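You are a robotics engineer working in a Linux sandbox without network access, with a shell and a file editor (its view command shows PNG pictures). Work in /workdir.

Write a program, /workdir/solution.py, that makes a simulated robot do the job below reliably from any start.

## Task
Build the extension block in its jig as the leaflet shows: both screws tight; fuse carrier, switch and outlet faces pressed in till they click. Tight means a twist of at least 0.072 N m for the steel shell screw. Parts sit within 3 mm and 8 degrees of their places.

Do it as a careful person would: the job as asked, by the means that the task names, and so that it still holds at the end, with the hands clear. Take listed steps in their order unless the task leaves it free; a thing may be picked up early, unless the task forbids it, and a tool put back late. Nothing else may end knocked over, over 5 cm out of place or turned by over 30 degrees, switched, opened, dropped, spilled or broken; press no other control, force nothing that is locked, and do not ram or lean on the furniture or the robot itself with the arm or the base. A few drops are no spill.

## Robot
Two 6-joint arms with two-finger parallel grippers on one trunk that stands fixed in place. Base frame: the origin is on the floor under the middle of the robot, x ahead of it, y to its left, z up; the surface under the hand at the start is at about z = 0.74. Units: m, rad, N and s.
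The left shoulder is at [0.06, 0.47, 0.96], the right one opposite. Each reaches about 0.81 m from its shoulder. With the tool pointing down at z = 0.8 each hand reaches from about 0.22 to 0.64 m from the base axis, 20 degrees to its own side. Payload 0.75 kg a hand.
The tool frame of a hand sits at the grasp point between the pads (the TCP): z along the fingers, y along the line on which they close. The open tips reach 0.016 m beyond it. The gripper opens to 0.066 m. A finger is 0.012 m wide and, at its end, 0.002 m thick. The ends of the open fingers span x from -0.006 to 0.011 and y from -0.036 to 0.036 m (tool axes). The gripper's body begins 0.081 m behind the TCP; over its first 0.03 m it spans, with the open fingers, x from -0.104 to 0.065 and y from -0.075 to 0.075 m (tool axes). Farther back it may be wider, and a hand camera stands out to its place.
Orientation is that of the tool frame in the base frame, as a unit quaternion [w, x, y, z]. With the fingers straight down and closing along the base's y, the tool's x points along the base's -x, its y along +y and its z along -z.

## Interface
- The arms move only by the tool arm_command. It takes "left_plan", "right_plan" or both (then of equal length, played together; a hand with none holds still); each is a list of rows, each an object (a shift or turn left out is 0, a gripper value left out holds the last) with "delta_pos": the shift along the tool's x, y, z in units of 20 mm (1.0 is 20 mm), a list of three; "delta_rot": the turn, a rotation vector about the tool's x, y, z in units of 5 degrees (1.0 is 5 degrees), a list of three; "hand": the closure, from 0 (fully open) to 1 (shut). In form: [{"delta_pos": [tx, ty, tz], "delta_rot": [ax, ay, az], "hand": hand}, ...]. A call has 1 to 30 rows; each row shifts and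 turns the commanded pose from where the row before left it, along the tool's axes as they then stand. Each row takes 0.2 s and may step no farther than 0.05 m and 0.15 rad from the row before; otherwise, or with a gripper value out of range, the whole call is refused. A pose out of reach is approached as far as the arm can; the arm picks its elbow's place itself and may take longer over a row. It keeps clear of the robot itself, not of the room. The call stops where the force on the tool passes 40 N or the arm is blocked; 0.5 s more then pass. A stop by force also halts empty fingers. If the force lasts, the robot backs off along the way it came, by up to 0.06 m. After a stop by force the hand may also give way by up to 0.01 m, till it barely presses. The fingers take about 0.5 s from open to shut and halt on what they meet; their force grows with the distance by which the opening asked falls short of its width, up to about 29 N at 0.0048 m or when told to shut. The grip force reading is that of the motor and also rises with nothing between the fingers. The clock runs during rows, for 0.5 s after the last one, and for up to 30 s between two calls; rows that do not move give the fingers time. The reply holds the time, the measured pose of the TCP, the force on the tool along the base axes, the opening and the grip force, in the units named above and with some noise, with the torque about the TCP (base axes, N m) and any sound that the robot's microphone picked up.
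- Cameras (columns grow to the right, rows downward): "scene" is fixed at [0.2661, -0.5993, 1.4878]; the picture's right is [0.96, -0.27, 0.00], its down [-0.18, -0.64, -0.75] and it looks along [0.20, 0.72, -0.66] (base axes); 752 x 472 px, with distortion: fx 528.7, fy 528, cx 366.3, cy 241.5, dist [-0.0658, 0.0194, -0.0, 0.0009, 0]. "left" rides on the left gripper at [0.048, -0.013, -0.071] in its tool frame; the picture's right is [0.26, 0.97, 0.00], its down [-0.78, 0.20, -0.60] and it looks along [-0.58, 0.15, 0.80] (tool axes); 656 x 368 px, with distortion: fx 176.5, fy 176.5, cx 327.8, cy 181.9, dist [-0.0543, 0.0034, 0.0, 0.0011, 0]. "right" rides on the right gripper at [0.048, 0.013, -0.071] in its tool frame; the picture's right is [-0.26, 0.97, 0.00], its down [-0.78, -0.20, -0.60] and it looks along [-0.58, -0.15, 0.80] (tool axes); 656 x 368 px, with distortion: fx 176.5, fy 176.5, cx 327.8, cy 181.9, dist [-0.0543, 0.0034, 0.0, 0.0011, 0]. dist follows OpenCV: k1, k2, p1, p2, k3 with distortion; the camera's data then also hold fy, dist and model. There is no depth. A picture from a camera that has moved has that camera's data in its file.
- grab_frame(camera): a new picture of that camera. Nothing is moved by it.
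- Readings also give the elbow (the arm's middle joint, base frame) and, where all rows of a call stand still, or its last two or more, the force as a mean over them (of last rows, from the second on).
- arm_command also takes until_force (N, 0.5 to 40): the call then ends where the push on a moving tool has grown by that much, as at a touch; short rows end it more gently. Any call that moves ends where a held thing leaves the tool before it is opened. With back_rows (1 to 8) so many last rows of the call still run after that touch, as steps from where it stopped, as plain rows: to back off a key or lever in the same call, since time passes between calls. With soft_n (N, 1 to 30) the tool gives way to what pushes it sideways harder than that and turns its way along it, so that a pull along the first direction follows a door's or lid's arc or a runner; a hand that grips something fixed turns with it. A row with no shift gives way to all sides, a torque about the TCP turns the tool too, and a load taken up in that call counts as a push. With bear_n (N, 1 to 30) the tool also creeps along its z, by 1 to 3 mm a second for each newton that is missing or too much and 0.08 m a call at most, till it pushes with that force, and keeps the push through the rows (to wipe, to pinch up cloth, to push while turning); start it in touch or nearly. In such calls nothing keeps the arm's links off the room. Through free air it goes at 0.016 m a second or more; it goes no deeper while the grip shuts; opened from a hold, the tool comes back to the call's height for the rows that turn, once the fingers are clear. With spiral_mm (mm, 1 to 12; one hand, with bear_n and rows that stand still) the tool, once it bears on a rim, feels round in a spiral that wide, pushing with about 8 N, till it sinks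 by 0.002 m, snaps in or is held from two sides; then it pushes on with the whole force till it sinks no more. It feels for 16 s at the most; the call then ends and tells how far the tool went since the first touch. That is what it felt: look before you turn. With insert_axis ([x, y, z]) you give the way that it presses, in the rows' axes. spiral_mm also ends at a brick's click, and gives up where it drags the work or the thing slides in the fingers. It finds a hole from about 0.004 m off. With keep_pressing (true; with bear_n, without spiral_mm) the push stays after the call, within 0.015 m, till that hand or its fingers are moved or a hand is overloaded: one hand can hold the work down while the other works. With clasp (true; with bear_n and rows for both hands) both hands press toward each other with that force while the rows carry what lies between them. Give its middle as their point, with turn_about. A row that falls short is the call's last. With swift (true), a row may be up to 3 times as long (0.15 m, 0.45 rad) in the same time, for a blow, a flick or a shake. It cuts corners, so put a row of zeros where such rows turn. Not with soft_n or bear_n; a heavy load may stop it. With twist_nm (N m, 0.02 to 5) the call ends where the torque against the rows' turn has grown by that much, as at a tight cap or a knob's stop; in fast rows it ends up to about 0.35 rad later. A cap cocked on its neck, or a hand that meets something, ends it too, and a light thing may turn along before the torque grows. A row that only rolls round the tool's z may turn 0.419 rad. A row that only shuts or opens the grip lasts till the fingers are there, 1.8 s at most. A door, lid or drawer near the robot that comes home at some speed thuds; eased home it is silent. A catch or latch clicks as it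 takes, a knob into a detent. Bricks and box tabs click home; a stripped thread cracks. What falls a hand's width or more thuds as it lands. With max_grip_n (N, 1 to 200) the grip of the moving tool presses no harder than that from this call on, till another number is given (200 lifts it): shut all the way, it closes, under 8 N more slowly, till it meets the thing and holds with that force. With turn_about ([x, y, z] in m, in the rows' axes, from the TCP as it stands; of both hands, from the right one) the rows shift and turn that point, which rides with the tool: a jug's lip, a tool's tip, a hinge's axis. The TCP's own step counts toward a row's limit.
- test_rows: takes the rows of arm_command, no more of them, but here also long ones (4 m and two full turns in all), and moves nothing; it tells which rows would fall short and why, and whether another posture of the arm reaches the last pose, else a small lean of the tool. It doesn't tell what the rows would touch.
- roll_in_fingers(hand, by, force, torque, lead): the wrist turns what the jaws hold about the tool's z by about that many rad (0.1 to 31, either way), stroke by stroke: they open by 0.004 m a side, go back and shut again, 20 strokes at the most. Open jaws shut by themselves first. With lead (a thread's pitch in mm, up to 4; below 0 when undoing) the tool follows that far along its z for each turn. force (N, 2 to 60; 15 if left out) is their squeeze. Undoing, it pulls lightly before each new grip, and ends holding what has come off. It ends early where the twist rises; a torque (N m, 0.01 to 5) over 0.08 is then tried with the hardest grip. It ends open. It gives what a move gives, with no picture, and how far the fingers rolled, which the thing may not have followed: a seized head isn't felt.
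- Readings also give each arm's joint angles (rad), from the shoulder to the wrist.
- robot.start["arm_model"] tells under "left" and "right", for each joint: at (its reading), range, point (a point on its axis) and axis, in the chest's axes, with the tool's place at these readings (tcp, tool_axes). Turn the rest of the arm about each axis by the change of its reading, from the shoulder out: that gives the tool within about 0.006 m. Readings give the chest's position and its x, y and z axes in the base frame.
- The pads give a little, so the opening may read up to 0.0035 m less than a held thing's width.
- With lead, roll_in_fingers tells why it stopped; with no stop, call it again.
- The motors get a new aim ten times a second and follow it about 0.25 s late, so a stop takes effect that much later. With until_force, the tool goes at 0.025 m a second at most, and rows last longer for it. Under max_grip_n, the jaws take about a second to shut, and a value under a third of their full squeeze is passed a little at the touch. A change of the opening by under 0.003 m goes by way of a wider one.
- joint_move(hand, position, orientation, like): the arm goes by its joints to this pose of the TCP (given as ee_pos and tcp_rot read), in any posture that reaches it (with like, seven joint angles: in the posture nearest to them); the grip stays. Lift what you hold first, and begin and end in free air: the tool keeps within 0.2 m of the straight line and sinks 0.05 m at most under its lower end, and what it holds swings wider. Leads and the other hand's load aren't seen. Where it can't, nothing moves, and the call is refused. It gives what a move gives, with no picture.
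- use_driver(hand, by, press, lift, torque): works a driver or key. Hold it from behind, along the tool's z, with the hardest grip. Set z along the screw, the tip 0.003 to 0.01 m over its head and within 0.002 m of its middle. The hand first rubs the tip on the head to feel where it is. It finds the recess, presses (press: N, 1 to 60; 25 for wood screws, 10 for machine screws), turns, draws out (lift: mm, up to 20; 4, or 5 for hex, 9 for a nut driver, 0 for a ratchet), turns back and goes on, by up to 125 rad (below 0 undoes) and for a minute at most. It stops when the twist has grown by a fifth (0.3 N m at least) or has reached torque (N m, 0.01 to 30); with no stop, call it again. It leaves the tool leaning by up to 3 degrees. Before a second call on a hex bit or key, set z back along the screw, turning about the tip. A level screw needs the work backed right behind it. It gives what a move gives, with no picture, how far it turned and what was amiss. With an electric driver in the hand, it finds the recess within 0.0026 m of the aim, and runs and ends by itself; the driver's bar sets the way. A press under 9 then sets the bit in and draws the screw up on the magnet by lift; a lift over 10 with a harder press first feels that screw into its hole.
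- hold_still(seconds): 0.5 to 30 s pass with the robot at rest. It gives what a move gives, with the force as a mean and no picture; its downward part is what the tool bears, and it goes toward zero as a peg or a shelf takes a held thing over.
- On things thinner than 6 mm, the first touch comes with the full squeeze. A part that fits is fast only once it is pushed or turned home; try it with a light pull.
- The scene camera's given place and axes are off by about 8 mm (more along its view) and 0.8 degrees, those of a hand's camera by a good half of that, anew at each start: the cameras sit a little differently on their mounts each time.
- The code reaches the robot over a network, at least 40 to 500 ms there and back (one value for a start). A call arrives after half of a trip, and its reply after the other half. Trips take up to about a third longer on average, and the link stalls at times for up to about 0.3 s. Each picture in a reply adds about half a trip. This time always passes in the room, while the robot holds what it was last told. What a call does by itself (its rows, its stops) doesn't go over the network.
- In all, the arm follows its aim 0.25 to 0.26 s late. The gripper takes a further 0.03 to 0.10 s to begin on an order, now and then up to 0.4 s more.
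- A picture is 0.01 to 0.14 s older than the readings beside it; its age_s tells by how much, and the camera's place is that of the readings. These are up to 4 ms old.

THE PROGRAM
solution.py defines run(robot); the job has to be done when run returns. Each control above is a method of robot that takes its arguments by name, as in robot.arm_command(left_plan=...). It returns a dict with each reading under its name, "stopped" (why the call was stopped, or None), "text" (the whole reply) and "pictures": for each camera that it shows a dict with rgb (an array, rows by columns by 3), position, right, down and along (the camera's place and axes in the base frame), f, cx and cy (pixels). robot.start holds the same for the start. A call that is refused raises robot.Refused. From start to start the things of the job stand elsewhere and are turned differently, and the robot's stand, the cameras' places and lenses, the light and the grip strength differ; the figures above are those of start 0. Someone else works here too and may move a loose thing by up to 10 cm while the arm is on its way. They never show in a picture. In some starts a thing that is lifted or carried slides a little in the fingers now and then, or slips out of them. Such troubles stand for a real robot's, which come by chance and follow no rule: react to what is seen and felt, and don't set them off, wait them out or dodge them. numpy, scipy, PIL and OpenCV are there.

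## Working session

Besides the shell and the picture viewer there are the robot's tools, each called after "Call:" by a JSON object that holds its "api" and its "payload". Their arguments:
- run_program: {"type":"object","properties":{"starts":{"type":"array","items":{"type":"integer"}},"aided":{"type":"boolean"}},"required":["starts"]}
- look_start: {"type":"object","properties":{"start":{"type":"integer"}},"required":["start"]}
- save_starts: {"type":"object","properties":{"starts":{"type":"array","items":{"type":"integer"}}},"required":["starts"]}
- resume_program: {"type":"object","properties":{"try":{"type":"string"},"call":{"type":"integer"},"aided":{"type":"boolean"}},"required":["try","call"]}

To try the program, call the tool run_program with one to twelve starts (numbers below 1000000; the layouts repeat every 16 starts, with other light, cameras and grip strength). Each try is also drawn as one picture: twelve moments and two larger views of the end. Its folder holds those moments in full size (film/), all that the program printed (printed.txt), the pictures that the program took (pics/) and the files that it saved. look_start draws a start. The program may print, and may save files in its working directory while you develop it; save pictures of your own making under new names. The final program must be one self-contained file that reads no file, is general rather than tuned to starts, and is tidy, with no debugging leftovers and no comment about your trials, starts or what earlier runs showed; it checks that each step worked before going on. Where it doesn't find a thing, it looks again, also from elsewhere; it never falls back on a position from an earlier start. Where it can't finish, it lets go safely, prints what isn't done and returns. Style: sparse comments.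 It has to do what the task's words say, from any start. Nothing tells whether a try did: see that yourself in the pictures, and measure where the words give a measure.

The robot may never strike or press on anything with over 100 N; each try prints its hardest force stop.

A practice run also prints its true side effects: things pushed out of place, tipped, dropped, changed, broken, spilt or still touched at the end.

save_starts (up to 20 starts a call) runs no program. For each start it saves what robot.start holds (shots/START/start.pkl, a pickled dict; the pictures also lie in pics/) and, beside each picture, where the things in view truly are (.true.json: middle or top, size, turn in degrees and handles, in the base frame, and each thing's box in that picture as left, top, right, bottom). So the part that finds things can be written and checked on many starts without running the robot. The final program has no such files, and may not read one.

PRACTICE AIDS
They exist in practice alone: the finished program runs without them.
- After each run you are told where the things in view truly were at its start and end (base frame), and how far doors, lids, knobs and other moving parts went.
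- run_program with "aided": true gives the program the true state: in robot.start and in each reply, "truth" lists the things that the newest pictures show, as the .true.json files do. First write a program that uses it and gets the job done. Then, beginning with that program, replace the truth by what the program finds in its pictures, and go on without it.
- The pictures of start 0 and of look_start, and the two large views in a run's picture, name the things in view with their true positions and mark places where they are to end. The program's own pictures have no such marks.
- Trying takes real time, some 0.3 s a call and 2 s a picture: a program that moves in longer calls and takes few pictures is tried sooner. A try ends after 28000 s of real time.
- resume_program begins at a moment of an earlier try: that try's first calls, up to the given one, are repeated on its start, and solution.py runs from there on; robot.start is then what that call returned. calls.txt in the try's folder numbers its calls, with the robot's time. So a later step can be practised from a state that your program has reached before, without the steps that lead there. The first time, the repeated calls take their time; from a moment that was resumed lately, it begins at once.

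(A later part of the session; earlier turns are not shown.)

```bash
cd /workdir; wc -l src/*.py; cat src/87_driver.py; cat src/90_job.py
```

```text
   155 src/00_geometry.py
   156 src/10_shapes.py
   102 src/15_parts.py
   219 src/20_vision.py
    74 src/30_room.py
   277 src/40_arm.py
   210 src/50_survey.py
   393 src/55_finding.py
   316 src/60_handling.py
   132 src/70_board.py
   297 src/80_assembly.py
   134 src/85_screws.py
   199 src/87_driver.py
    53 src/90_job.py
  2717 total
# ---------------------------------------------------------------- the last turn, with the screwdriver

BIT = Dark(lathe((.8, 0), (2.4, 2.5), (3, 8), (3, 14), sides=16))
SHAFT = Shape([lathe((3, 13), (3, 60), sides=16)])
HEAD = Dark(lathe((4.5, -3.2), (4.5, -1.4), (3, 0), sides=16))
ROLL, STAND_DEPTH, HANDLE_WIDTHS = 2.6, .054, (.03, .034)
FINAL_TWIST = .12

# Only the right hand reaches the stand. From behind it reaches the right screw, from the side the left one too.
END_HOLD = Record(grip=pose(downward(0), .165 * Z), at_stand=np.pi, at_screw=np.pi + ROLL)
SIDE_HOLD = Record(grip=pose(downward(0, -90 * DEG), .146 * Z), at_stand=70 * DEG, at_screw=33 * DEG)
TOP_GRIP = pose(downward(0), .187 * Z)


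def bearing(point, origin):
    return np.arctan2(point[1] - origin[1], point[0] - origin[0])


def aimed(T, tip, point):
    """The pose nearest to T that has its origin at the tip and its z axis through the point."""
    return pose(rot(np.cross(T[:3, 2], unit(point - tip))) @ T[:3, :3], tip)


class Driving(Screwing):
    def __init__(self, robot):
        super().__init__(robot)
        self.left, self.right = self.arms['left'], self.arms['right']
        self.driver, self.hold = Part(DRIVER, None), END_HOLD

    def obstacles(self, without=None, sunk=0):
        obstacles, T = super().obstacles(without, sunk), self.right.T
        if not self.right.has(DRIVER):
            return obstacles
        return Obstacles(obstacles.blocks + driver(self.held_pose(), 0, 0)[:2]
                         + [block(T, (-28, 14), (-36, 36), (-84, 0)), block(T, (-104, 60), (-70, 70), (-300, -76))])

    def held_pose(self):
        return self.right.T @ inv(self.driver.grip)

    def tip_is_at(self, tip):
        self.driver.grip = inv(aimed(self.held_pose(), tip, self.right.T[:3, 3])) @ self.right.T

    def standing(self, tip, swing):
        """The driver's pose, swung out of the right arm's plane and leaning as far as the reach asks."""
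        for lean in np.arange(0, 4.5, .5) * DEG:
            T = pose(rot(Z * bearing(tip, SHOULDER['right'])) @ rot(-Y * lean) @ rot(Z * swing), tip)
            if inverse('right', shifted(T, .012 * Z) @ self.hold.grip)[2] > .66:
                break
        return T

    def close_in(self, arm, start, T):
        """Brings the open fingers around the driver's handle and shuts them."""
        self.travel(arm, inverse(arm.side, start), OPEN, .015)
        self.take_bearings(arm)
        for share in .4, .8, 1:
            arm.trim()
            arm.move(nudged(start, gap(start, T) * share), step=.005)
        arm.settle()
        arm.shut(*HANDLE_WIDTHS)
        note('driver', arm.side, arm.width * 1e3, (gap(T, arm.T) * 1e3).round(1), DEV.robot.drv())  #D
        if not arm.holds():
            arm.stay(4, opening=OPEN)
            arm.move(start, step=.006)
            raise Trouble('the fingers did not get around the screwdriver')

    def take_driver(self, hold):
        self.hold = hold
        T = self.standing((self.jig @ DRIVER.seats[0])[:3, 3], hold.at_stand) @ hold.grip
        self.park(self.right)
        self.close_in(self.right, T @ at(z=-70), T)
        self.driver.grip, self.right.part = hold.grip, self.driver
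        self.right.move(shifted(self.right.T, Z * (STAND_DEPTH + .02)), step=.006)

    def bring_driver(self, T):
        """Takes the driver up, across and down to a little above the pose."""
        arm, grip = self.right, self.driver.grip
        arm.settle()
        path = arm.line(self.held_pose() @ at(z=10) @ grip, step=.003, fine=True)
        up, over = (arm.raised(q, self.jig[2, 3] + .08 + grip[2, 3]) for q in (path[-1], inverse(arm.side, T @ grip)))
        if arm.play([*path, *arm.sweep(path[-1], up, .008), up, *arm.sweep(up, over, .02)]):
            raise Trouble('the arm was stopped on its way')
        arm.reset()
        arm.move(T @ at(z=18) @ grip, step=.005)
        self.look(arm)
        arm.trim()
        arm.move(T @ at(z=10) @ grip, step=.003)

    def watch_post(self, head, side):
        """The nearest free place on that side from which the left camera has a low view of the screw and the bit."""
        arm, obstacles = self.left, self.obstacles()
        view, points = arm.view(), head + fill((-12, 12), (-12, 12), (-4, 36), 50) * MM
        for distance in np.linspace(.09, .18, 2000):
            R = random_attitude()
            eye = head + distance * unit(level(side + RANDOM.normal() * .08) + Z * RANDOM.uniform(.55, .85))
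            T = pose(R, eye - R @ arm.mount[:3, 3])
            q, view.T = inverse(arm.side, T), T @ arm.mount
            if (unit(head - eye) @ view.T[:3, 2] > .65 and comfortable(q) and view.sees(points).all()
                    and obstacles.arm_clearance(arm.side, q, hand_points(OPEN)) > .02):
                return q

    def watch(self, head):
        """A picture from the left hand, set right by the screw's head."""
        view, T = self.look(self.left), pose(p=head)
        shifts = lattice((4, 4, 0), .5)
        T = shifted(T, shifts[np.argmax(edge_match(HEAD, T, [view], shifts, .9) - (norm(shifts) / .015) ** 2)])
        found = fit([HEAD], T, [view], (1, 1, .1, .01, .01, .01), (2, 1.5))
        view.T = shifted(view.T, head - found.T[:3, 3])
        note('  watch', found.score, ((found.T[:3, 3] - head) * 1e3).round(1), 'from', ((view.T[:3, 3] - head) * 1e3).round())  #D
        return view

    def find_bit(self, head):
        """Looks at the bit from three sides and takes note of how the driver sits in the right hand."""
        views = []
        for side in bearing(SHOULDER['left'], head) + np.array([45, 0, -45]) * DEG:
            q = self.watch_post(head, side)
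            if q is not None:
                self.travel(self.left, q, OPEN, .017)
                views.append(self.watch(head))
        for reach in (12, 12, 5), (3, 3, 2):
            T, shifts = self.held_pose(), lattice(reach, reach[0] / 10)
            match = sum(edge_match(shape, T, views, shifts, 1.) for shape in (BIT, SHAFT)) - (norm(shifts) / .06) ** 2
            found = fit([BIT, SHAFT], shifted(T, shifts[match.argmax()]), views, (1, 1, 1, .5, .5, .01), (2, 1.5))
            self.tip_is_at(found.T[:3, 3])
        note(' tip', found.score, ((found.T[:3, 3] - head) * 1e3).round(1), 'local', (inv(self.driver.grip)[:3, 3] * 1e3).round(1))  #D
        [picture(view, [(HEAD, pose(p=head)), (BIT, found.T), (SHAFT, found.T)], 'bit') for view in views]  #D

    def set_bit(self, T):
        """Sets the bit into the screw's recess, from a hover right above its middle."""
        fitting = Fitting(self.right, T)
        fitting.peck(UP * .005, learn=(.75, .75, .4, 0))
        for _ in range(6):
            here = fitting.peck(UP * .0025, learn=(.6, .6, .3, 0))
            if norm(here[:2]) < .0007:
                break
        self.right.move(fitting.tool(-UP * .003), step=.0015, fine=True)
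        note('set', f4(fitting.place()), DEV.robot.drv())  #D

    def twist(self, arm, T):
        """Presses on the driver and rolls it, step by step, until the wrist feels the final twist."""
        grip, twists = inv(T) @ arm.T, []
        for angle in np.arange(.15, 2 * ROLL, .15):
            arm.move(T @ at(z=-1, yaw=-angle) @ grip, force=-4 * Z, fine=True)
            twists.append(arm.reply[arm.side + '_torque'][2])
            note('  twist', round(angle / DEG), twists[-1], 'lag', round((inverse(arm.side, arm.aim) - inverse(arm.side, arm.read_pose))[5] * 1e3), ((inv(T) @ arm.T @ inv(grip))[:3, 3] * 1e3).round(1), arm.width * 1e3, DEV.robot.true(SCREW, T)['yaw'], DEV.robot.drv())  #D
            if twists[-1] - twists[0] > FINAL_TWIST:
                break
        arm.move(T @ at(z=-1, yaw=.08 - angle) @ grip, fine=True)

    def twist_with_left(self, head):
        """The left hand takes the driver's top and turns it, while the right one's fingers stand guard."""
        left, right = self.left, self.right
        right.relax()
        right.stay(1)
        T = aimed(pose(rot(Z * (bearing(head, SHOULDER['left']) + np.pi + ROLL))), head - .0015 * Z, right.T[:3, 3])
        start = min((T @ TOP_GRIP @ at(x, 0, -8) for x in (-45, 45)), key=lambda U: norm(U[:3, 3] - SHOULDER['left']))
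        self.close_in(left, start, T @ TOP_GRIP)
        right.stay(3, opening=right.width + .012)
        self.driver.grip, left.part = inv(T) @ left.T, self.driver
        self.twist(left, T)
        right.shut(*HANDLE_WIDTHS)
        self.driver.grip, left.part = self.hold.grip, None
        self.tip_is_at(head - .003 * Z)
        left.relax()
        left.stay(4, opening=OPEN)

    def return_driver(self):
        arm = self.right
        T = self.standing(apply(self.jig @ DRIVER.seats[0], STAND_DEPTH * Z), self.hold.at_stand)
        self.park(arm)
        self.bring_driver(T)
        fitting = Fitting(arm, T)
        for k in range(14):
            spot = np.r_[level(2.4 * k) * .0017 * k ** .5, 0]
            for height in .006, .004:
                fitting.peck(spot + UP * height, learn=(.75, .75, .4, 0))
            if fitting.peck(spot - UP * .007, learn=0)[2] < -.004:
                break
        arm.move(T @ at(z=-49) @ arm.part.grip, step=.004)
        note('returned', f4(fitting.place()), DEV.robot.drv())  #D
        arm.feel_down(.008)
        note('returned', f4(fitting.place()), DEV.robot.drv())  #D
        self.let_go(arm, OPEN)
        arm.move(arm.T @ at(z=-70), step=.008)
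        note('returned', DEV.robot.drv())  #D

    def drive(self, screw):
        head = apply(screw.T, .0192 * Z)
        self.take_driver(END_HOLD if screw.seat[0, 3] > 0 else SIDE_HOLD)
        T = self.standing(head, self.hold.at_screw)
        self.bring_driver(T)
        self.find_bit(head)
        self.set_bit(T)
        if self.hold is END_HOLD:
            self.twist(self.right, aimed(self.held_pose(), head - .0015 * Z, self.right.T[:3, 3]))
        else:
            self.twist_with_left(head)
        self.return_driver()




# ---------------------------------------------------------------- the job

class Job(Screwing):
    def build(self, steps):
        """Works through the steps, striking each one off when it is done."""
        self.scan()
        self.take_stock()
        checkpoint(self, 'stock')  #D
        self.move_board(self.working_pose())
        checkpoint(self, 'near')  #D
        self.work(steps)

    def work(self, steps):
        while steps:
            action, kind, seat = steps[0]
            if action == 'fit':
                self.install(kind, seat)
            else:
                self.fasten(next(part for part in self.parts if part.seat is seat))
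                checkpoint(self, 'tight')  #D
            self.press_again()
            del steps[0]

    def leave(self):
        self.free_hands()
        try:
            self.move_board(self.home)
        finally:
            self.park()


def leaflet_steps():
    return [(action, kind, seat) for kind in KINDS for action in ('fit', 'tighten')[:1 + (kind is SCREW)]
            for seat in kind.seats]


def run(robot):
    robot = Truth(Rec(robot))  #D
    job, steps = Job(robot), leaflet_steps()
    DEV.S = job  #D
    try:
        job.build(steps)
    except (Trouble, robot.Refused) as trouble:
        note(traceback.format_exc())  #D
        print(f'Stopped: {trouble}. Not done:', ', '.join(f'{action} {kind.name}' for action, kind, _ in steps))
    try:
        job.leave()
    except (Trouble, robot.Refused) as trouble:
        note(traceback.format_exc())  #D
        print(f'The board may not be back in its place: {trouble}.')
    note('END', len(steps), (gap(job.home, job.jig) * 1e3).round(1))  #D
```

```bash
cd /workdir; cat src/85_screws.py; cat dev/aid.py; cat dev/exp34.py; cat dev/build.py
```

```text
# ---------------------------------------------------------------- tightening the screws

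HEAD_WIDTH, HEAD_HEIGHT = .009, .0032
STRADDLE, HOVER, STROKE = .016, .0013, 1.8
TIGHT = .072


class Turning:
    """Fingers on either side of a screw's head; angles count from the middle of the wrist's range."""

    def __init__(self, arm, centre):
        self.arm, self.centre, self.miss = arm, centre, np.zeros(3)
        self.pace = {}
        self.axes = min((downward(yaw) for yaw in np.arange(0, 360, 5) * DEG),
                        key=lambda R: abs(inverse(arm.side, pose(R, centre + .016 * Z))[5]))

    def tool(self, angle, height):
        R = self.axes @ rot(Z * angle)
        return pose(R, self.centre + Z * height - self.miss - R @ TIPS)

    def angle(self):
        return yaw_of(self.axes.T @ forward(self.arm.side, self.arm.goal)[:3, :3])

    def tips(self):
        return apply(self.arm.T, TIPS) - self.centre

    def path(self, angle, *heights):
        """Rolls to the angle at the first height, then goes on to the others."""
        angles = np.linspace(self.angle(), angle, 2 + int(abs(angle - self.angle()) / (.33 if self.pace else .13)))
        poses = [self.tool(a, heights[0]) for a in angles] + [self.tool(angle, h) for h in heights[1:]]
        return [inverse(self.arm.side, self.arm.without_waist(T)) for T in poses]

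    def grip(self, tolerance):
        """Rolls the open fingers back and shuts them; tells whether they hold the head."""
        for _ in range(5):
            self.arm.play(self.path(-STROKE, .005, .004, .003, .002, HOVER), **self.pace)
            off = self.tips() - HOVER * Z
            self.miss += np.clip(off, -.003, .003) * .7
            note('   regrip', (off * 1e3).round(1))  #D
            if -.0009 < off[2] < tolerance and norm(off) < .003:
                break
        self.arm.shut(HEAD_WIDTH, rows=4)
        return self.arm.holds(.002)

    def stroke(self, tolerance=.0007):
        """Turns the head with the hardest grip; returns the wrist's torque at the end, its friction included."""
        arm = self.arm
        for _ in range(3):
            twist = None
            if self.grip(tolerance):
                arm.play(self.path(STROKE, HOVER), force=-1.5 * Z, **self.pace)
                twist = arm.reply[arm.side + '_torque'][2]
                w, tips = arm.width * 1e3, (self.tips() * 1e3).round(1)  #D
                arm.stay(4, force=-1.5 * Z)  #D
                note('  turn', bool(self.pace), 'w', w, 'tq', twist, arm.reply[arm.side + '_torque'][2], arm.reply[arm.side + '_grip_force'], tips, DEV.robot.rel(self.part))  #D
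            arm.stay(3, opening=STRADDLE, force=-2 * Z)
            if twist is not None:
                return twist
        raise Lost('the fingers do not find the screw')

    def axial(self):  #D
        arm = self.arm  #D
        arm.play(self.path(0, .003, .009, .008, .007, .006, .0052)); arm.shut(HEAD_WIDTH)  #D
        for force in 0, 6, 12, 17, 22, 26, 30:  #D
            stop = arm.stay(4, force=-force * Z)  #D
            note('  axial', force, arm.reply[arm.side + '_ft_force'], arm.width * 1e3, (self.tips() * 1e3).round(1), DEV.robot.rel(self.part))  #D
            if stop or self.tips()[2] < .0005 or arm.width < .006 or abs(arm.reply[arm.side + '_ft_force'][2]) > 33: break  #D
        arm.relax(); arm.stay(2); arm.stay(3, opening=STRADDLE)  #D

    def head_is_down(self):
        """Feels the head's height with the shut fingertips."""
        arm = self.arm
        arm.play(self.path(0, .003, .007, .012))
        arm.stay(3, opening=0)
        arm.trim()
        arm.move(self.tool(0, .008), step=.002, fine=True)
        down = arm.feel_down(.008) and self.tips()[2] < HEAD_HEIGHT + .0018
        note('  head', self.tips()[2] * 1e3, down)  #D
        arm.move(self.tool(0, .012), step=.003, fine=True)
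        arm.stay(3, opening=STRADDLE)
        return down


class Screwing(Assembly):
    def straddle(self, screw):
        """Brings the open fingers down around the head, until they touch the upper shell."""
        centre = apply(self.jig @ screw.seat, .016 * Z)
        turning = Turning(self.nearest_arm(centre), centre)
        turning.part = screw  #D
        arm = turning.arm
        self.go(arm, inverse(arm.side, turning.tool(0, .028)), STRADDLE, .012)
        self.take_bearings(arm, True)
        self.lower(arm, turning.tool(0, .004))
        if not arm.feel_down(.008) or abs(turning.tips()[2]) > .0028:
            raise Trouble('the fingers did not get around the screw')
        note('straddle', (turning.tips() * 1e3).round(1))  #D
        turning.centre = centre + Z * turning.tips()[2]
        return turning

    def tighten(self, screw):
        """Rolls the screw in until its head is down, and on until the hardest grip slips on it."""
        turning = self.straddle(screw)
        if screw.seat is SCREW.seats[0]: turning.axial()  #D
        else: turning.pace = {'swift': True}  #D
        free = np.median([turning.stroke(.0018) for _ in range(7)])
        for _ in range(3):
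            for _ in range(4):
                turning.stroke()
            if turning.head_is_down():
                break
        else:
            raise Trouble('the screw does not go down')
        twist = np.median([turning.stroke() for _ in range(3)]) - free
        note('TIGHT', free, twist, DEV.robot.rel(screw))  #D
        if not turning.pace:  #D
            turning.pace = {'swift': True}  #D
            [turning.stroke() for _ in range(2)]  #D
        self.rise(turning.arm, .03)
        screw.T = self.jig @ screw.seat

    def fasten(self, screw):
        for _ in range(4):
            try:
                return self.tighten(screw)
            except Trouble as trouble:
                note('TROUBLE', trouble)  #D
                self.free_hands()
                if not self.looks_seated(screw, self.look(self.nearest_arm(screw.centre), True)):
                    seat, screw.seat = screw.seat, None
                    self.find(screw)
                    self.install(SCREW, seat)
        raise Trouble('a screw could not be tightened')
import sys,time,pickle,traceback,os; sys.path.insert(0,'/workdir/dev')
from rec import Rec
np.set_printoptions(precision=3,suppress=True,linewidth=250)
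NAMES={'grey cord sleeve':SLEEVE,'upper block shell':UPPER,'brass contact strip':STRIP,'blue fuse carrier':FUSE,'black mains switch':SWITCH,'steel shell screw':SCREW,'pink outlet face':FACE}
DEV=Record(f=None,robot=None,n=0,S=None)
def short(x):
    if isinstance(x,(float,np.floating)): return round(float(x),2)
    if isinstance(x,(tuple,list)): return type(x)(short(y) for y in x)
    return x
def note(*a):
    if DEV.f is None: DEV.f=open('log.txt','w')
    print(f'[{getattr(DEV.robot,"n",0)} {getattr(DEV.robot,"now",0):.0f}s c{time.process_time():.0f}]',*[short(x) for x in a],file=DEV.f,flush=True)
def picture(v,items,tag):
    os.makedirs('dbg',exist_ok=True); w=copy.copy(v); w.cache={}; w.arm=None; w.rgb=None; w.range=None; w.mask=cv2.imencode('.png',(v.range==0).astype(np.uint8))[1]; w.side=v.arm.side; w.call=v.call=getattr(v,'call',DEV.robot.last)
    w.jig=DEV.S.jig; w.held=v.arm.part and (v.arm.part.kind.name,v.arm.part.grip); w.parts=[(p.kind.name,p.T,p.seat is not None) for p in DEV.S.parts]
    names={id(k.shape):n for n,k in NAMES.items()}; names.update({id(LOWER):'lower',id(CLOSED):'closed',id(MAT_SHAPE):'mat',id(HEAD):'head',id(BIT):'bit',id(SHAFT):'shaft'})
    pickle.dump((vars(w),[(names.get(id(s)),T) for s,T in items]),open(f'dbg/{w.call:04d}_{tag}.pkl','wb'))
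def start_id(robot):
    return min(range(16),key=lambda s:norm(np.array(pickle.load(open(f'/workdir/shots/{s}/start.pkl','rb'))['left_ee_pos'])-robot.start['left_ee_pos']))
NOBODY=dict(centre=[0,0,0],tilt=-1,yaw=0,foot_top_z=[0,0],name='')
class Truth:
    def __init__(s,robot): s.r=robot; s.start=robot.start; s.Refused=robot.Refused; s.things=[]; s.n=0; s.now=0; s.last=0; s.limit=1e9; s.add(robot.start); DEV.robot=s
    def __reduce__(s): return (str,('robot',))
    def add(s,r):
        new=r.get('truth') or []; s.now=r.get('time',s.now); s.new=new
        s.things=[t for t in s.things if not any(n['name']==t['name'] and (norm(np.subtract(n['centre'],t['centre']))<.02 or not any(w in t['name'] for w in('face','screw','strip','eye'))) for n in new)]+list(new)
    def __getattr__(s,name):
        if name.startswith('__'): raise AttributeError(name)
        def call(**kw):
            if s.n>s.limit and name=='grab_frame': raise Skip()
            r=getattr(s.r,name)(**kw); s.n+=1; s.add(r)
            if name=='grab_frame': s.last=s.n
            tail=r['text'].split('chest axes')[-1].split('\n')[1:] if name!='grab_frame' else []
            tail+=[l[:130] for l in r['text'].split('\n') if 'out of reach' in l]
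            if r.get('stopped') or tail: note('   >>',name,r.get('stopped') or '',' '.join(tail)[:400])
            return r
        return call
    def get(s,name): return [t for t in s.things if name in t['name']]
    def jig(s):
        t=s.get('lower block shell')
        return at(t[0]['centre'][0]*1e3,t[0]['centre'][1]*1e3,752,t[0]['yaw']*DEG) if t else DEV.S.jig
    def true(s,kind,T):
        c=apply(s.jig()@inv(DEV.S.jig)@T,kind.middle)
        return min([t for t in s.new if NAMES.get(t['name']) is kind] or [t for t in s.things if NAMES.get(t['name']) is kind] or [NOBODY],key=lambda t:norm(t['centre']-c))
    def err(s,kind,T):
        t=s.true(kind,T); U=s.jig()@inv(DEV.S.jig)@T
        if t is NOBODY: return ''
        return f"err {((apply(U,kind.middle)-t['centre'])*1e3).round(0)} tilt {np.arccos(np.clip(T[2,2],-1,1))/DEG:.0f}/{t['tilt']} yaw {yaw_of(U)/DEG:.0f}/{t['yaw']}"
    def drv(s): return ' '.join(f"drv {(apply(inv(s.jig()),t['centre'])[:2]*1e3).round()} z{(t['foot_top_z'][0]-.752)*1e3:.0f} t{90-t['tilt']}" for t in s.new if 'driver' in t['name'] and t['centre'][0]<.5)
    def rel(s,part):
        "true place of a part relative to the lower shell"
        t=s.true(part.kind,part.T); J=s.jig()
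        return f"true {(apply(inv(J),t['centre'])*1e3).round(0)} yaw {t['yaw']-yaw_of(J)/DEG:.0f} tilt {t['tilt']} z {[round((z-.752)*1e3) for z in t['foot_top_z']]}"
def checkpoint(S,tag):
    os.makedirs('state',exist_ok=True)
    d=dict(jig=S.jig,home=S.home,parts=[(p.kind.name,p.T,p.seat,p.grip) for p in S.parts],
           arms={h:{**{k:v for k,v in vars(a).items() if k not in('robot','reply','masks','part')},'part':a.part and S.parts.index(a.part)} for h,a in S.arms.items()})
    pickle.dump(d,open(f'state/{DEV.robot.n}.pkl','wb')); note('CHECKPOINT',tag)
def restore(S,path):
    d=pickle.load(open(path,'rb')); S.jig,S.home=d['jig'],d['home']; S.parts=[]
    for n,T,seat,grip in d['parts']:
        k=[k for k in KINDS if k.name==n][0]; p=Part(k,T); p.T=T; p.grip=grip; p.seat=None if seat is None else min(k.seats,key=lambda s:norm((s-seat)[:3,3])); S.parts.append(p)
    for h,v in d['arms'].items():
        a=S.arms[h]; vars(a).update(v); a.part=None if v['part'] is None else S.parts[v['part']]; a.masks={}; a.view()
def resumed(robot,cls,first,state):
    from rec import Rec
    robot=Truth(Rec(robot)); robot.start=pickle.load(open(f'/workdir/shots/{first}/start.pkl','rb')); S=DEV.S=cls(robot); restore(S,state)
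    r=robot.hold_still(seconds=.5)
    for a in S.arms.values(): a.read(r)
    return S
def f4(w): return (w*[1e3,1e3,1e3,1/DEG]).round(1).tolist()
def tz(F):
    "true foot height over the rim, centre height error, tilt, true xy from seat"
    if F.kind is DRIVER: return DEV.robot.drv()
    k=F.kind; T=F.arm.T@inv(F.part.grip); t=DEV.robot.true(k,T); rim=inv(DEV.S.jig)@F.rim
    c=apply(inv(DEV.robot.jig()@rim),t['centre'])-k.middle
    return f"true z {(t['foot_top_z'][0]-.752-rim[2,3])*1e3:.0f} c {(c*1e3).round(0).astype(int).tolist()} t {t['tilt']}"
class Skip(BaseException): pass
_work=Job.work
def dev_work(self,steps):
    for step in list(steps):
        DEV.robot.limit=DEV.robot.n+(260 if step[0]=='tighten' else 200)
        try:
            _work(self,[step]); steps[:]=[s for s in steps if s is not step]
        except (Skip,Exception) as e:
            DEV.robot.limit=1e9
            note('SKIPPED',step[0],step[1].name,repr(e),'' if isinstance(e,(Skip,Trouble)) else traceback.format_exc())
            self.free_hands()
            if step[1] is UPPER: break
    DEV.robot.limit=1e9
Job.work=dev_work
from lib import *
#AID
FINAL_TWIST=.6
def run(robot):
    S=resumed(robot,Driving,7,'/workdir/runs/021_start23/state/610.pkl'); robot=DEV.robot
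    for seat in SCREW.seats[::-1]:
        S.drive([p for p in S.parts if p.seat is seat][0])
"""build.py [dev|final|expN]"""
import glob,sys,re
src=''.join(open(f).read() for f in sorted(glob.glob('/workdir/src/[0-9]*.py'))).rstrip()+'\n'
open('/workdir/dev/lib.py','w').write(src)
aid=open('/workdir/dev/aid.py').read()
if len(sys.argv)>1:
    if sys.argv[1]=='final': out=''.join(l for l in src.splitlines(True) if not l.rstrip().endswith('#D'))
    elif sys.argv[1]=='dev': out=src+'\n\n'+aid
    else: out=src+'\n\n'+open(f'/workdir/dev/{sys.argv[1]}.py').read().replace('#AID',aid).replace('from lib import *','')
    compile(out,'solution','exec'); open('/workdir/solution.py','w').write(out)
```

```bash
cd /workdir; cat src/80_assembly.py
```

```text
# ---------------------------------------------------------------- putting the parts in

UP = np.array([0, 0, 1, 0])
RUN_UP = np.array([0, 0, .005, .008, 0, .015])
TOUCH = .004
TIPS = np.array([.0028, 0, .016])
PRESSES = {SWITCH: (4, 6, 8, 11, 14, 18), FUSE: (4, 6, 8, 11, 14, 18), FACE: (3, 6, 9)}


class Fitting:
    """A held part at its seat. A place is x, y, z and yaw of its foot, from the middle of the seat's rim."""

    def __init__(self, arm, home):
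        self.arm, self.part, self.kind = arm, arm.part, arm.part.kind
        self.rim = shifted(home, Z * self.kind.depth)
        self.miss, self.tried = np.zeros(4), []
        above = self.rim @ at(z=12) @ self.part.grip
        for _ in range(3):
            if abs(inverse(arm.side, above)[0] - arm.q[0]) > .0025:
                arm.settle()
                arm.move(above, step=.002)
        arm.settle()
        self.axes = (inv(self.rim) @ arm.T)[:2, :2]
        self.sides = np.sign(self.joints(-UP * TOUCH) - self.joints(UP * .005))

    def place(self, read=None):
        T = forward(self.arm.side, inverse(self.arm.side, self.arm.read_pose if read is None else read) + self.arm.offset)
        return gap(np.eye(4), inv(self.rim) @ T @ inv(self.part.grip))[[0, 1, 2, 5]]

    def tool(self, place):
        place = place - self.miss
        return self.rim @ pose(rot(Z * place[3]), place[:3]) @ self.part.grip

    def joints(self, place):
        return inverse(self.arm.side, self.arm.without_waist(self.tool(place)))

    def peck(self, place, learn=(.7, .7, 0, .7)):
        """Lifts the part and lets it down again, each joint coming from the same side, so that the miss repeats."""
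        arm = self.arm
        top = forward(arm.side, arm.goal)
        top[2, 3] = max(top[2, 3] + .005, self.tool(UP * .004)[2, 3])
        up = arm.line(top, step=.0051, fine=True)
        down = [self.joints(place + UP * height) for height in np.linspace(.009, 0, 5)]
        if arm.play(up + up[-1:] + [down[0] - self.sides * RUN_UP] * 2 + down):
            raise Trouble(f'the {self.kind.name} ran into something')
        landed = self.place()
        self.miss += np.clip(landed - place, [-.004] * 3 + [-.03], [.004] * 3 + [.03]) * learn
        note('   peck', f4(place), '->', f4(landed), 'miss', f4(self.miss), self.arm.q[0] * 1e3, tz(self))  #D
        return landed

    def snapped(self):
        return self.arm.clicked and self.kind in PRESSES

    def land(self, side):
        """Learns how the pecks miss, and lets the part down beside its seat until it stands."""
        aside = self.kind.aside * [1, side, 0, 0]
        if self.kind is SCREW:
            aside[:2] = aside[0] * unit(self.axes[:, 0])
        self.miss = np.zeros(4)
        for height in .011, .009:
            self.peck(aside + UP * height, learn=(.75, .75, .4, .75))
        for _ in range(4):
            if norm((self.peck(aside + UP * .002) - aside)[:2]) < .0014 or self.snapped():
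                break
        if not self.arm.feel_down(.008 + self.kind.depth):
            raise Trouble(f'the {self.kind.name} found no rim')
        if self.kind.long:
            self.arm.stay(2, force=-3 * Z)
        note('   landed', f4(self.place()), tz(self))  #D

    def edge_in(self):
        """A strip is led in by its ribs, but one end stays on a stop; it is edged along until that end drops."""
        arm = self.arm
        entry = here = self.place()
        for step in range(1, 7):
            if here[2] < max(-.0052, min(entry[2] - .0022, -.0042)) or abs(here[1]) > .0028:
                break
            aside = entry[1] if here[2] < -.0015 else .0009 * (-1) ** step
            spot = np.array([entry[0] - .0013 * step, aside, here[2], entry[3]])
            arm.move(self.tool(spot + UP * .002), self.tool(spot), step=.0015, fine=True)
            arm.move(self.tool(spot - UP * .002), step=.001, force=-3.5 * Z, fine=True)
            here = self.place()
            note('   edge', f4(here), tz(self))  #D
        return here[2] < max(-.0045, min(entry[2] - .0022, -.002)) and abs(here[1]) < .003

    def possible_seats(self, doubt):
        return RANDOM.standard_t(5, (700, 2)) * doubt * (.0007, .0004) @ self.axes.T

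    def foot_odds(self, view, seats):
        """For each possible seat, how clearly the picture shows a screw's foot where it would then have to be."""
        feet = apply(self.rim, np.c_[self.place()[:2] - seats, np.zeros(len(seats))])[:, None]
        eye = view.T[:3, 3] - self.rim[:3, 3]
        arc = np.array([level(np.arctan2(eye[1], eye[0]) + angle) for angle in np.linspace(-1.1, 1.1, 9)])
        inner, outer = (sample(view.channel('log'), view.project(feet + arc * radius)) for radius in (.0013, .0029))
        contrast = np.maximum(outer - inner, 0)
        return np.exp(5 * (contrast / (contrast + .08)).mean(1))

    def seek(self, pecks, seats, odds):
        """Pecks wherever the seat is likeliest, given the misses so far; a peck slides a little outward on the rim."""
        out = (level(self.arm.q[0]) @ self.rim[:3, :3])[:2]
        reach = np.array([out / .55, out[::-1] * [-1, 1] / .32]).T / MM

        def cover(spots):
            return np.exp(-.5 * norm((seats - spots[..., None, :]) @ reach) ** 2)

        covers, dips = cover(seats), 0
        note('  seats', (odds @ seats / odds.sum() * 1e3).round(1), 'at', f4(self.place()), tz(self))  #D
        for read in self.tried:
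            odds *= 1 - .5 * cover(self.place(read)[:2] - out * .0005)
        for k in range(pecks):
            spot = seats[np.argmax(covers @ odds)] + out * .0005
            landed = self.peck(np.r_[spot, -TOUCH, RANDOM.normal() * .002 * (k > 1)])
            if (landed[2] < -.0012 or self.snapped()) and self.sink():
                return True
            dips += landed[2] < -.0012
            if landed[2] > .0015 or dips > 1:
                return False
            odds *= 1 - .85 * cover(landed[:2] - out * .0005)
            self.tried.append(self.arm.read_pose)

    def sink(self):
        """Lets a part that has found its seat slide down; where it hangs, it is eased up and tried a little aside."""
        arm, way = self.arm, self.kind.depth - self.kind.catch
        entry, last, hangs = self.place(), 0, 0
        while True:
            here = self.place()
            astray = norm((here - entry)[:2]) > .004 or hangs > 8
            if astray or self.snapped() or here[2] < -max(.75 * way, way - .0012):
                return self.snapped() or not astray
            if here[2] < last - .001:
                arm.move(self.tool(here - UP * TOUCH), step=.002, fine=True)
            else:
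                hangs += 1
                aside = np.r_[level(2.4 * hangs)[:2] * .0012, 0, RANDOM.normal() * .012 * self.kind.long]
                spot = entry + aside + UP * (here[2] - entry[2])
                arm.move(self.tool(spot + UP * .0015), self.tool(spot - UP * .003), step=.0015, fine=True)
            last = min(here[2], last)
            note('   sink', hangs, f4(self.place()), tz(self))  #D

    def press(self):
        """Pushes harder and harder, until it clicks."""
        arm, start = self.arm, self.arm.T
        for force in PRESSES.get(self.kind, (2, 4) if self.kind.long else (1, 3)):
            if not arm.clicked:
                arm.relax()
                arm.move(shifted(start, Z * (arm.T[2, 3] - start[2, 3] - .002)), step=.001, force=-Z * force, fine=True)
                note('   press', force, f4(self.place()), tz(self), arm.clicked)  #D


class Assembly(Board):
    def fetch(self, part, seat):
        """Picks the part up for its seat; one that lies badly for that is first set down handier."""
        plan = self.plan_seating(part, seat)
        if part.grip is not None and plan.cost < np.inf:
            return plan
        for _ in range(3):
            note('plan', part.kind.name, plan.cost)  #D
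            if plan.cost < {SCREW: 5, STRIP: np.inf}.get(part.kind, 2.5):
                break
            rest = self.plan_rest(part, [seat])
            if rest.cost == np.inf:
                break
            now, part.T = part.T, self.jig @ rest.goal
            after, part.T = self.plan_seating(part, seat), now
            note('  rest', rest.cost, after.cost)  #D
            if plan.cost < after.cost + 1.5 + .3 * rest.cost + 2 * (part.kind is SCREW) and plan.cost < np.inf:
                break
            self.shift(rest)
            plan = self.plan_seating(part, seat)
        self.pick(plan)
        return plan

    def dropped_in(self, fitting, view):
        """Whether the landed part has met its seat already; if not, it is now known to stand on the rim."""
        arm, kind, here, rim = fitting.arm, fitting.kind, fitting.place(), fitting.rim[2, 3]
        if fitting.snapped() or kind is SCREW and here[2] < -.004:
            return True
        if kind is SCREW:
            arm.holds_at(shifted(view.tool @ inv(arm.part.grip), -here[2] * Z))
            return False
        found = on_rim = self.see_held(arm, view, rim)
        if here[2] < (-.0014 if kind.long else -.0025) and norm(here[:2]) < .004:
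            sunk = self.see_held(arm, view, rim + np.clip(here[2], -kind.depth, kind.catch - kind.depth))
            if norm(gap(fitting.rim, sunk.T)[:2]) < .0025:
                found = best_of([on_rim, sunk])
        arm.holds_at(found.T)
        return found is not on_rim

    def put_in(self, part, seat):
        """Takes a part to its seat and lets it slide in, down to the floor or the catch."""
        plan = self.fetch(part, seat)
        arm, kind = plan.arm, part.kind
        self.carry(arm, plan.goal, kind.depth + .014)
        checkpoint(self, 'carried')  #D
        fitting, arm.clicked = Fitting(arm, self.jig @ plan.goal), False
        for pecks, doubt, side in (10, 1, 1), (14, 1.5, -1), (18, 2, 1):
            fitting.land(side)
            self.check_hold(arm)
            if kind is STRIP:
                if fitting.edge_in():
                    return fitting
                fitting.peck(UP * .011, learn=0)
                arm.holds_at(self.see_held(arm, self.look(arm, True)).T)
                continue
            view = self.look(arm, True, True)
            if self.dropped_in(fitting, view):
                if fitting.sink():
                    return fitting
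                continue
            if part.T[2, 2] < np.cos(9 * DEG):
                break
            seats = fitting.possible_seats(doubt * (1.7 if kind is SCREW else 1))
            if fitting.seek(pecks, seats, fitting.foot_odds(view, seats) if kind is SCREW else np.ones(len(seats))):
                return fitting
        raise Trouble(f'the {kind.name} does not go in')

    def press_top(self, part):
        """Presses on a part in its seat with the shut fingertips; tells whether it clicked."""
        top, obstacles = apply(part.T, part.kind.high * Z), self.obstacles(part)
        poses = [pose(R, top - R @ TIPS) for yaw in range(0, 360, 15) for pitch in (0, 10, 20, 30)
                 for R in [downward(yaw * DEG, pitch * DEG)]]
        options = sorted(((awkwardness(arm.side, T) + .1 * norm(inverse(arm.side, T) - arm.q), arm, T)
                          for arm in self.arms.values() for T in poses), key=lambda option: option[0])
        _, arm, T = min(options[:20], key=lambda option: option[0] + self.crowding(
            option[1], shifted(option[2], .006 * Z), 0, obstacles, (0,))[0])
        self.go(arm, arm.raised(inverse(arm.side, T), T[2, 3] + .03), 0, .012)
        self.take_bearings(arm, True)
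        arm.clicked = False
        self.lower(arm, shifted(T, .005 * Z))
        for force in 4, 7, 10, 14, 18:
            if not arm.clicked:
                arm.move(T, step=.001, force=-Z * force, fine=True)
                note('  top', force, (gap(T, arm.T)[:3] * 1e3).round(1), DEV.robot.rel(part), arm.clicked)  #D
        self.rise(arm, .03)
        return arm.clicked

    def press_again(self):
        """After a pop, one of the parts that had clicked in may be loose."""
        if any(arm.popped for arm in self.arms.values()):
            for part in self.parts:
                if part.kind in PRESSES and part.seat is not None:
                    with contextlib.suppress(Trouble):
                        self.press_top(part)
        for arm in self.arms.values():
            arm.popped = False

    def seat_pose(self, kind, seat):
        return self.jig @ shifted(seat, Z * kind.catch * (kind is SCREW))

    def looks_seated(self, part, view):
        """Whether the picture, or failing that a closer search, shows the part in its seat."""
        kind, T = part.kind, part.T
        found = self.weigh(kind, T, True, [view], (1, 1, 1, .5, .5, 1))
        note('DONE', kind.name, DEV.robot.rel(part), found.worth, found.score, found.colour, (gap(T, found.T) * 1e3).round(1))  #D
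        picture(view, [(kind.shape, found.T)], 'done')  #D
        if found.worth > kind.sure - .2:
            return True
        found = self.examine(part, part.centre, True)[0]
        return bool(found) and any(norm(step[:3]) < .003 and norm(step[3:]) < 16 * DEG
                                   for twin in kind.twins for step in [gap(T @ twin, found.T)])

    def fit_part(self, part, seat):
        fitting = self.put_in(part, seat)
        arm, kind = fitting.arm, part.kind
        note('IN', kind.name, f4(fitting.place()), tz(fitting))  #D
        fitting.press()
        if kind in (SWITCH, FUSE) and not arm.clicked:
            raise Trouble(f'the {kind.name} does not click')
        self.let_go(arm)
        self.rise(arm, .03)
        part.T, part.seat = self.seat_pose(kind, seat), seat
        seated = arm.clicked or self.press_top(part) if kind in PRESSES else self.looks_seated(part, self.look(arm, True))
        note('SEATED', kind.name, DEV.robot.rel(part), seated)  #D
        if not seated:
            raise Lost(f'the {kind.name} is not in its seat')

    def install(self, kind, seat):
        tried = []
        for attempt in range(8):
            part = min((part for part in self.parts if part.kind is kind and part.seat is None),
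                       key=lambda part: min(self.plan_seating(part, seat).cost, 6) + 3 * tried.count(part)
                       + norm(part.centre - (self.jig @ seat)[:3, 3]) - 99 * (part.grip is not None))
            tried.append(part)
            try:
                self.fit_part(part, seat)
                checkpoint(self, kind.name)  #D
                return part
            except Trouble as trouble:
                part.seat = None
                if kind is STRIP and any(arm.part and arm.holds() for arm in self.arms.values()):
                    note('TROUBLE', trouble)  #D
                    self.rise(next(arm for arm in self.arms.values() if arm.part), .03)
                    continue
                self.recover(part, trouble)
                if attempt in (2, 5):
                    self.review(self.parts)
        raise Trouble(f'the {kind.name} could not be put in')
```

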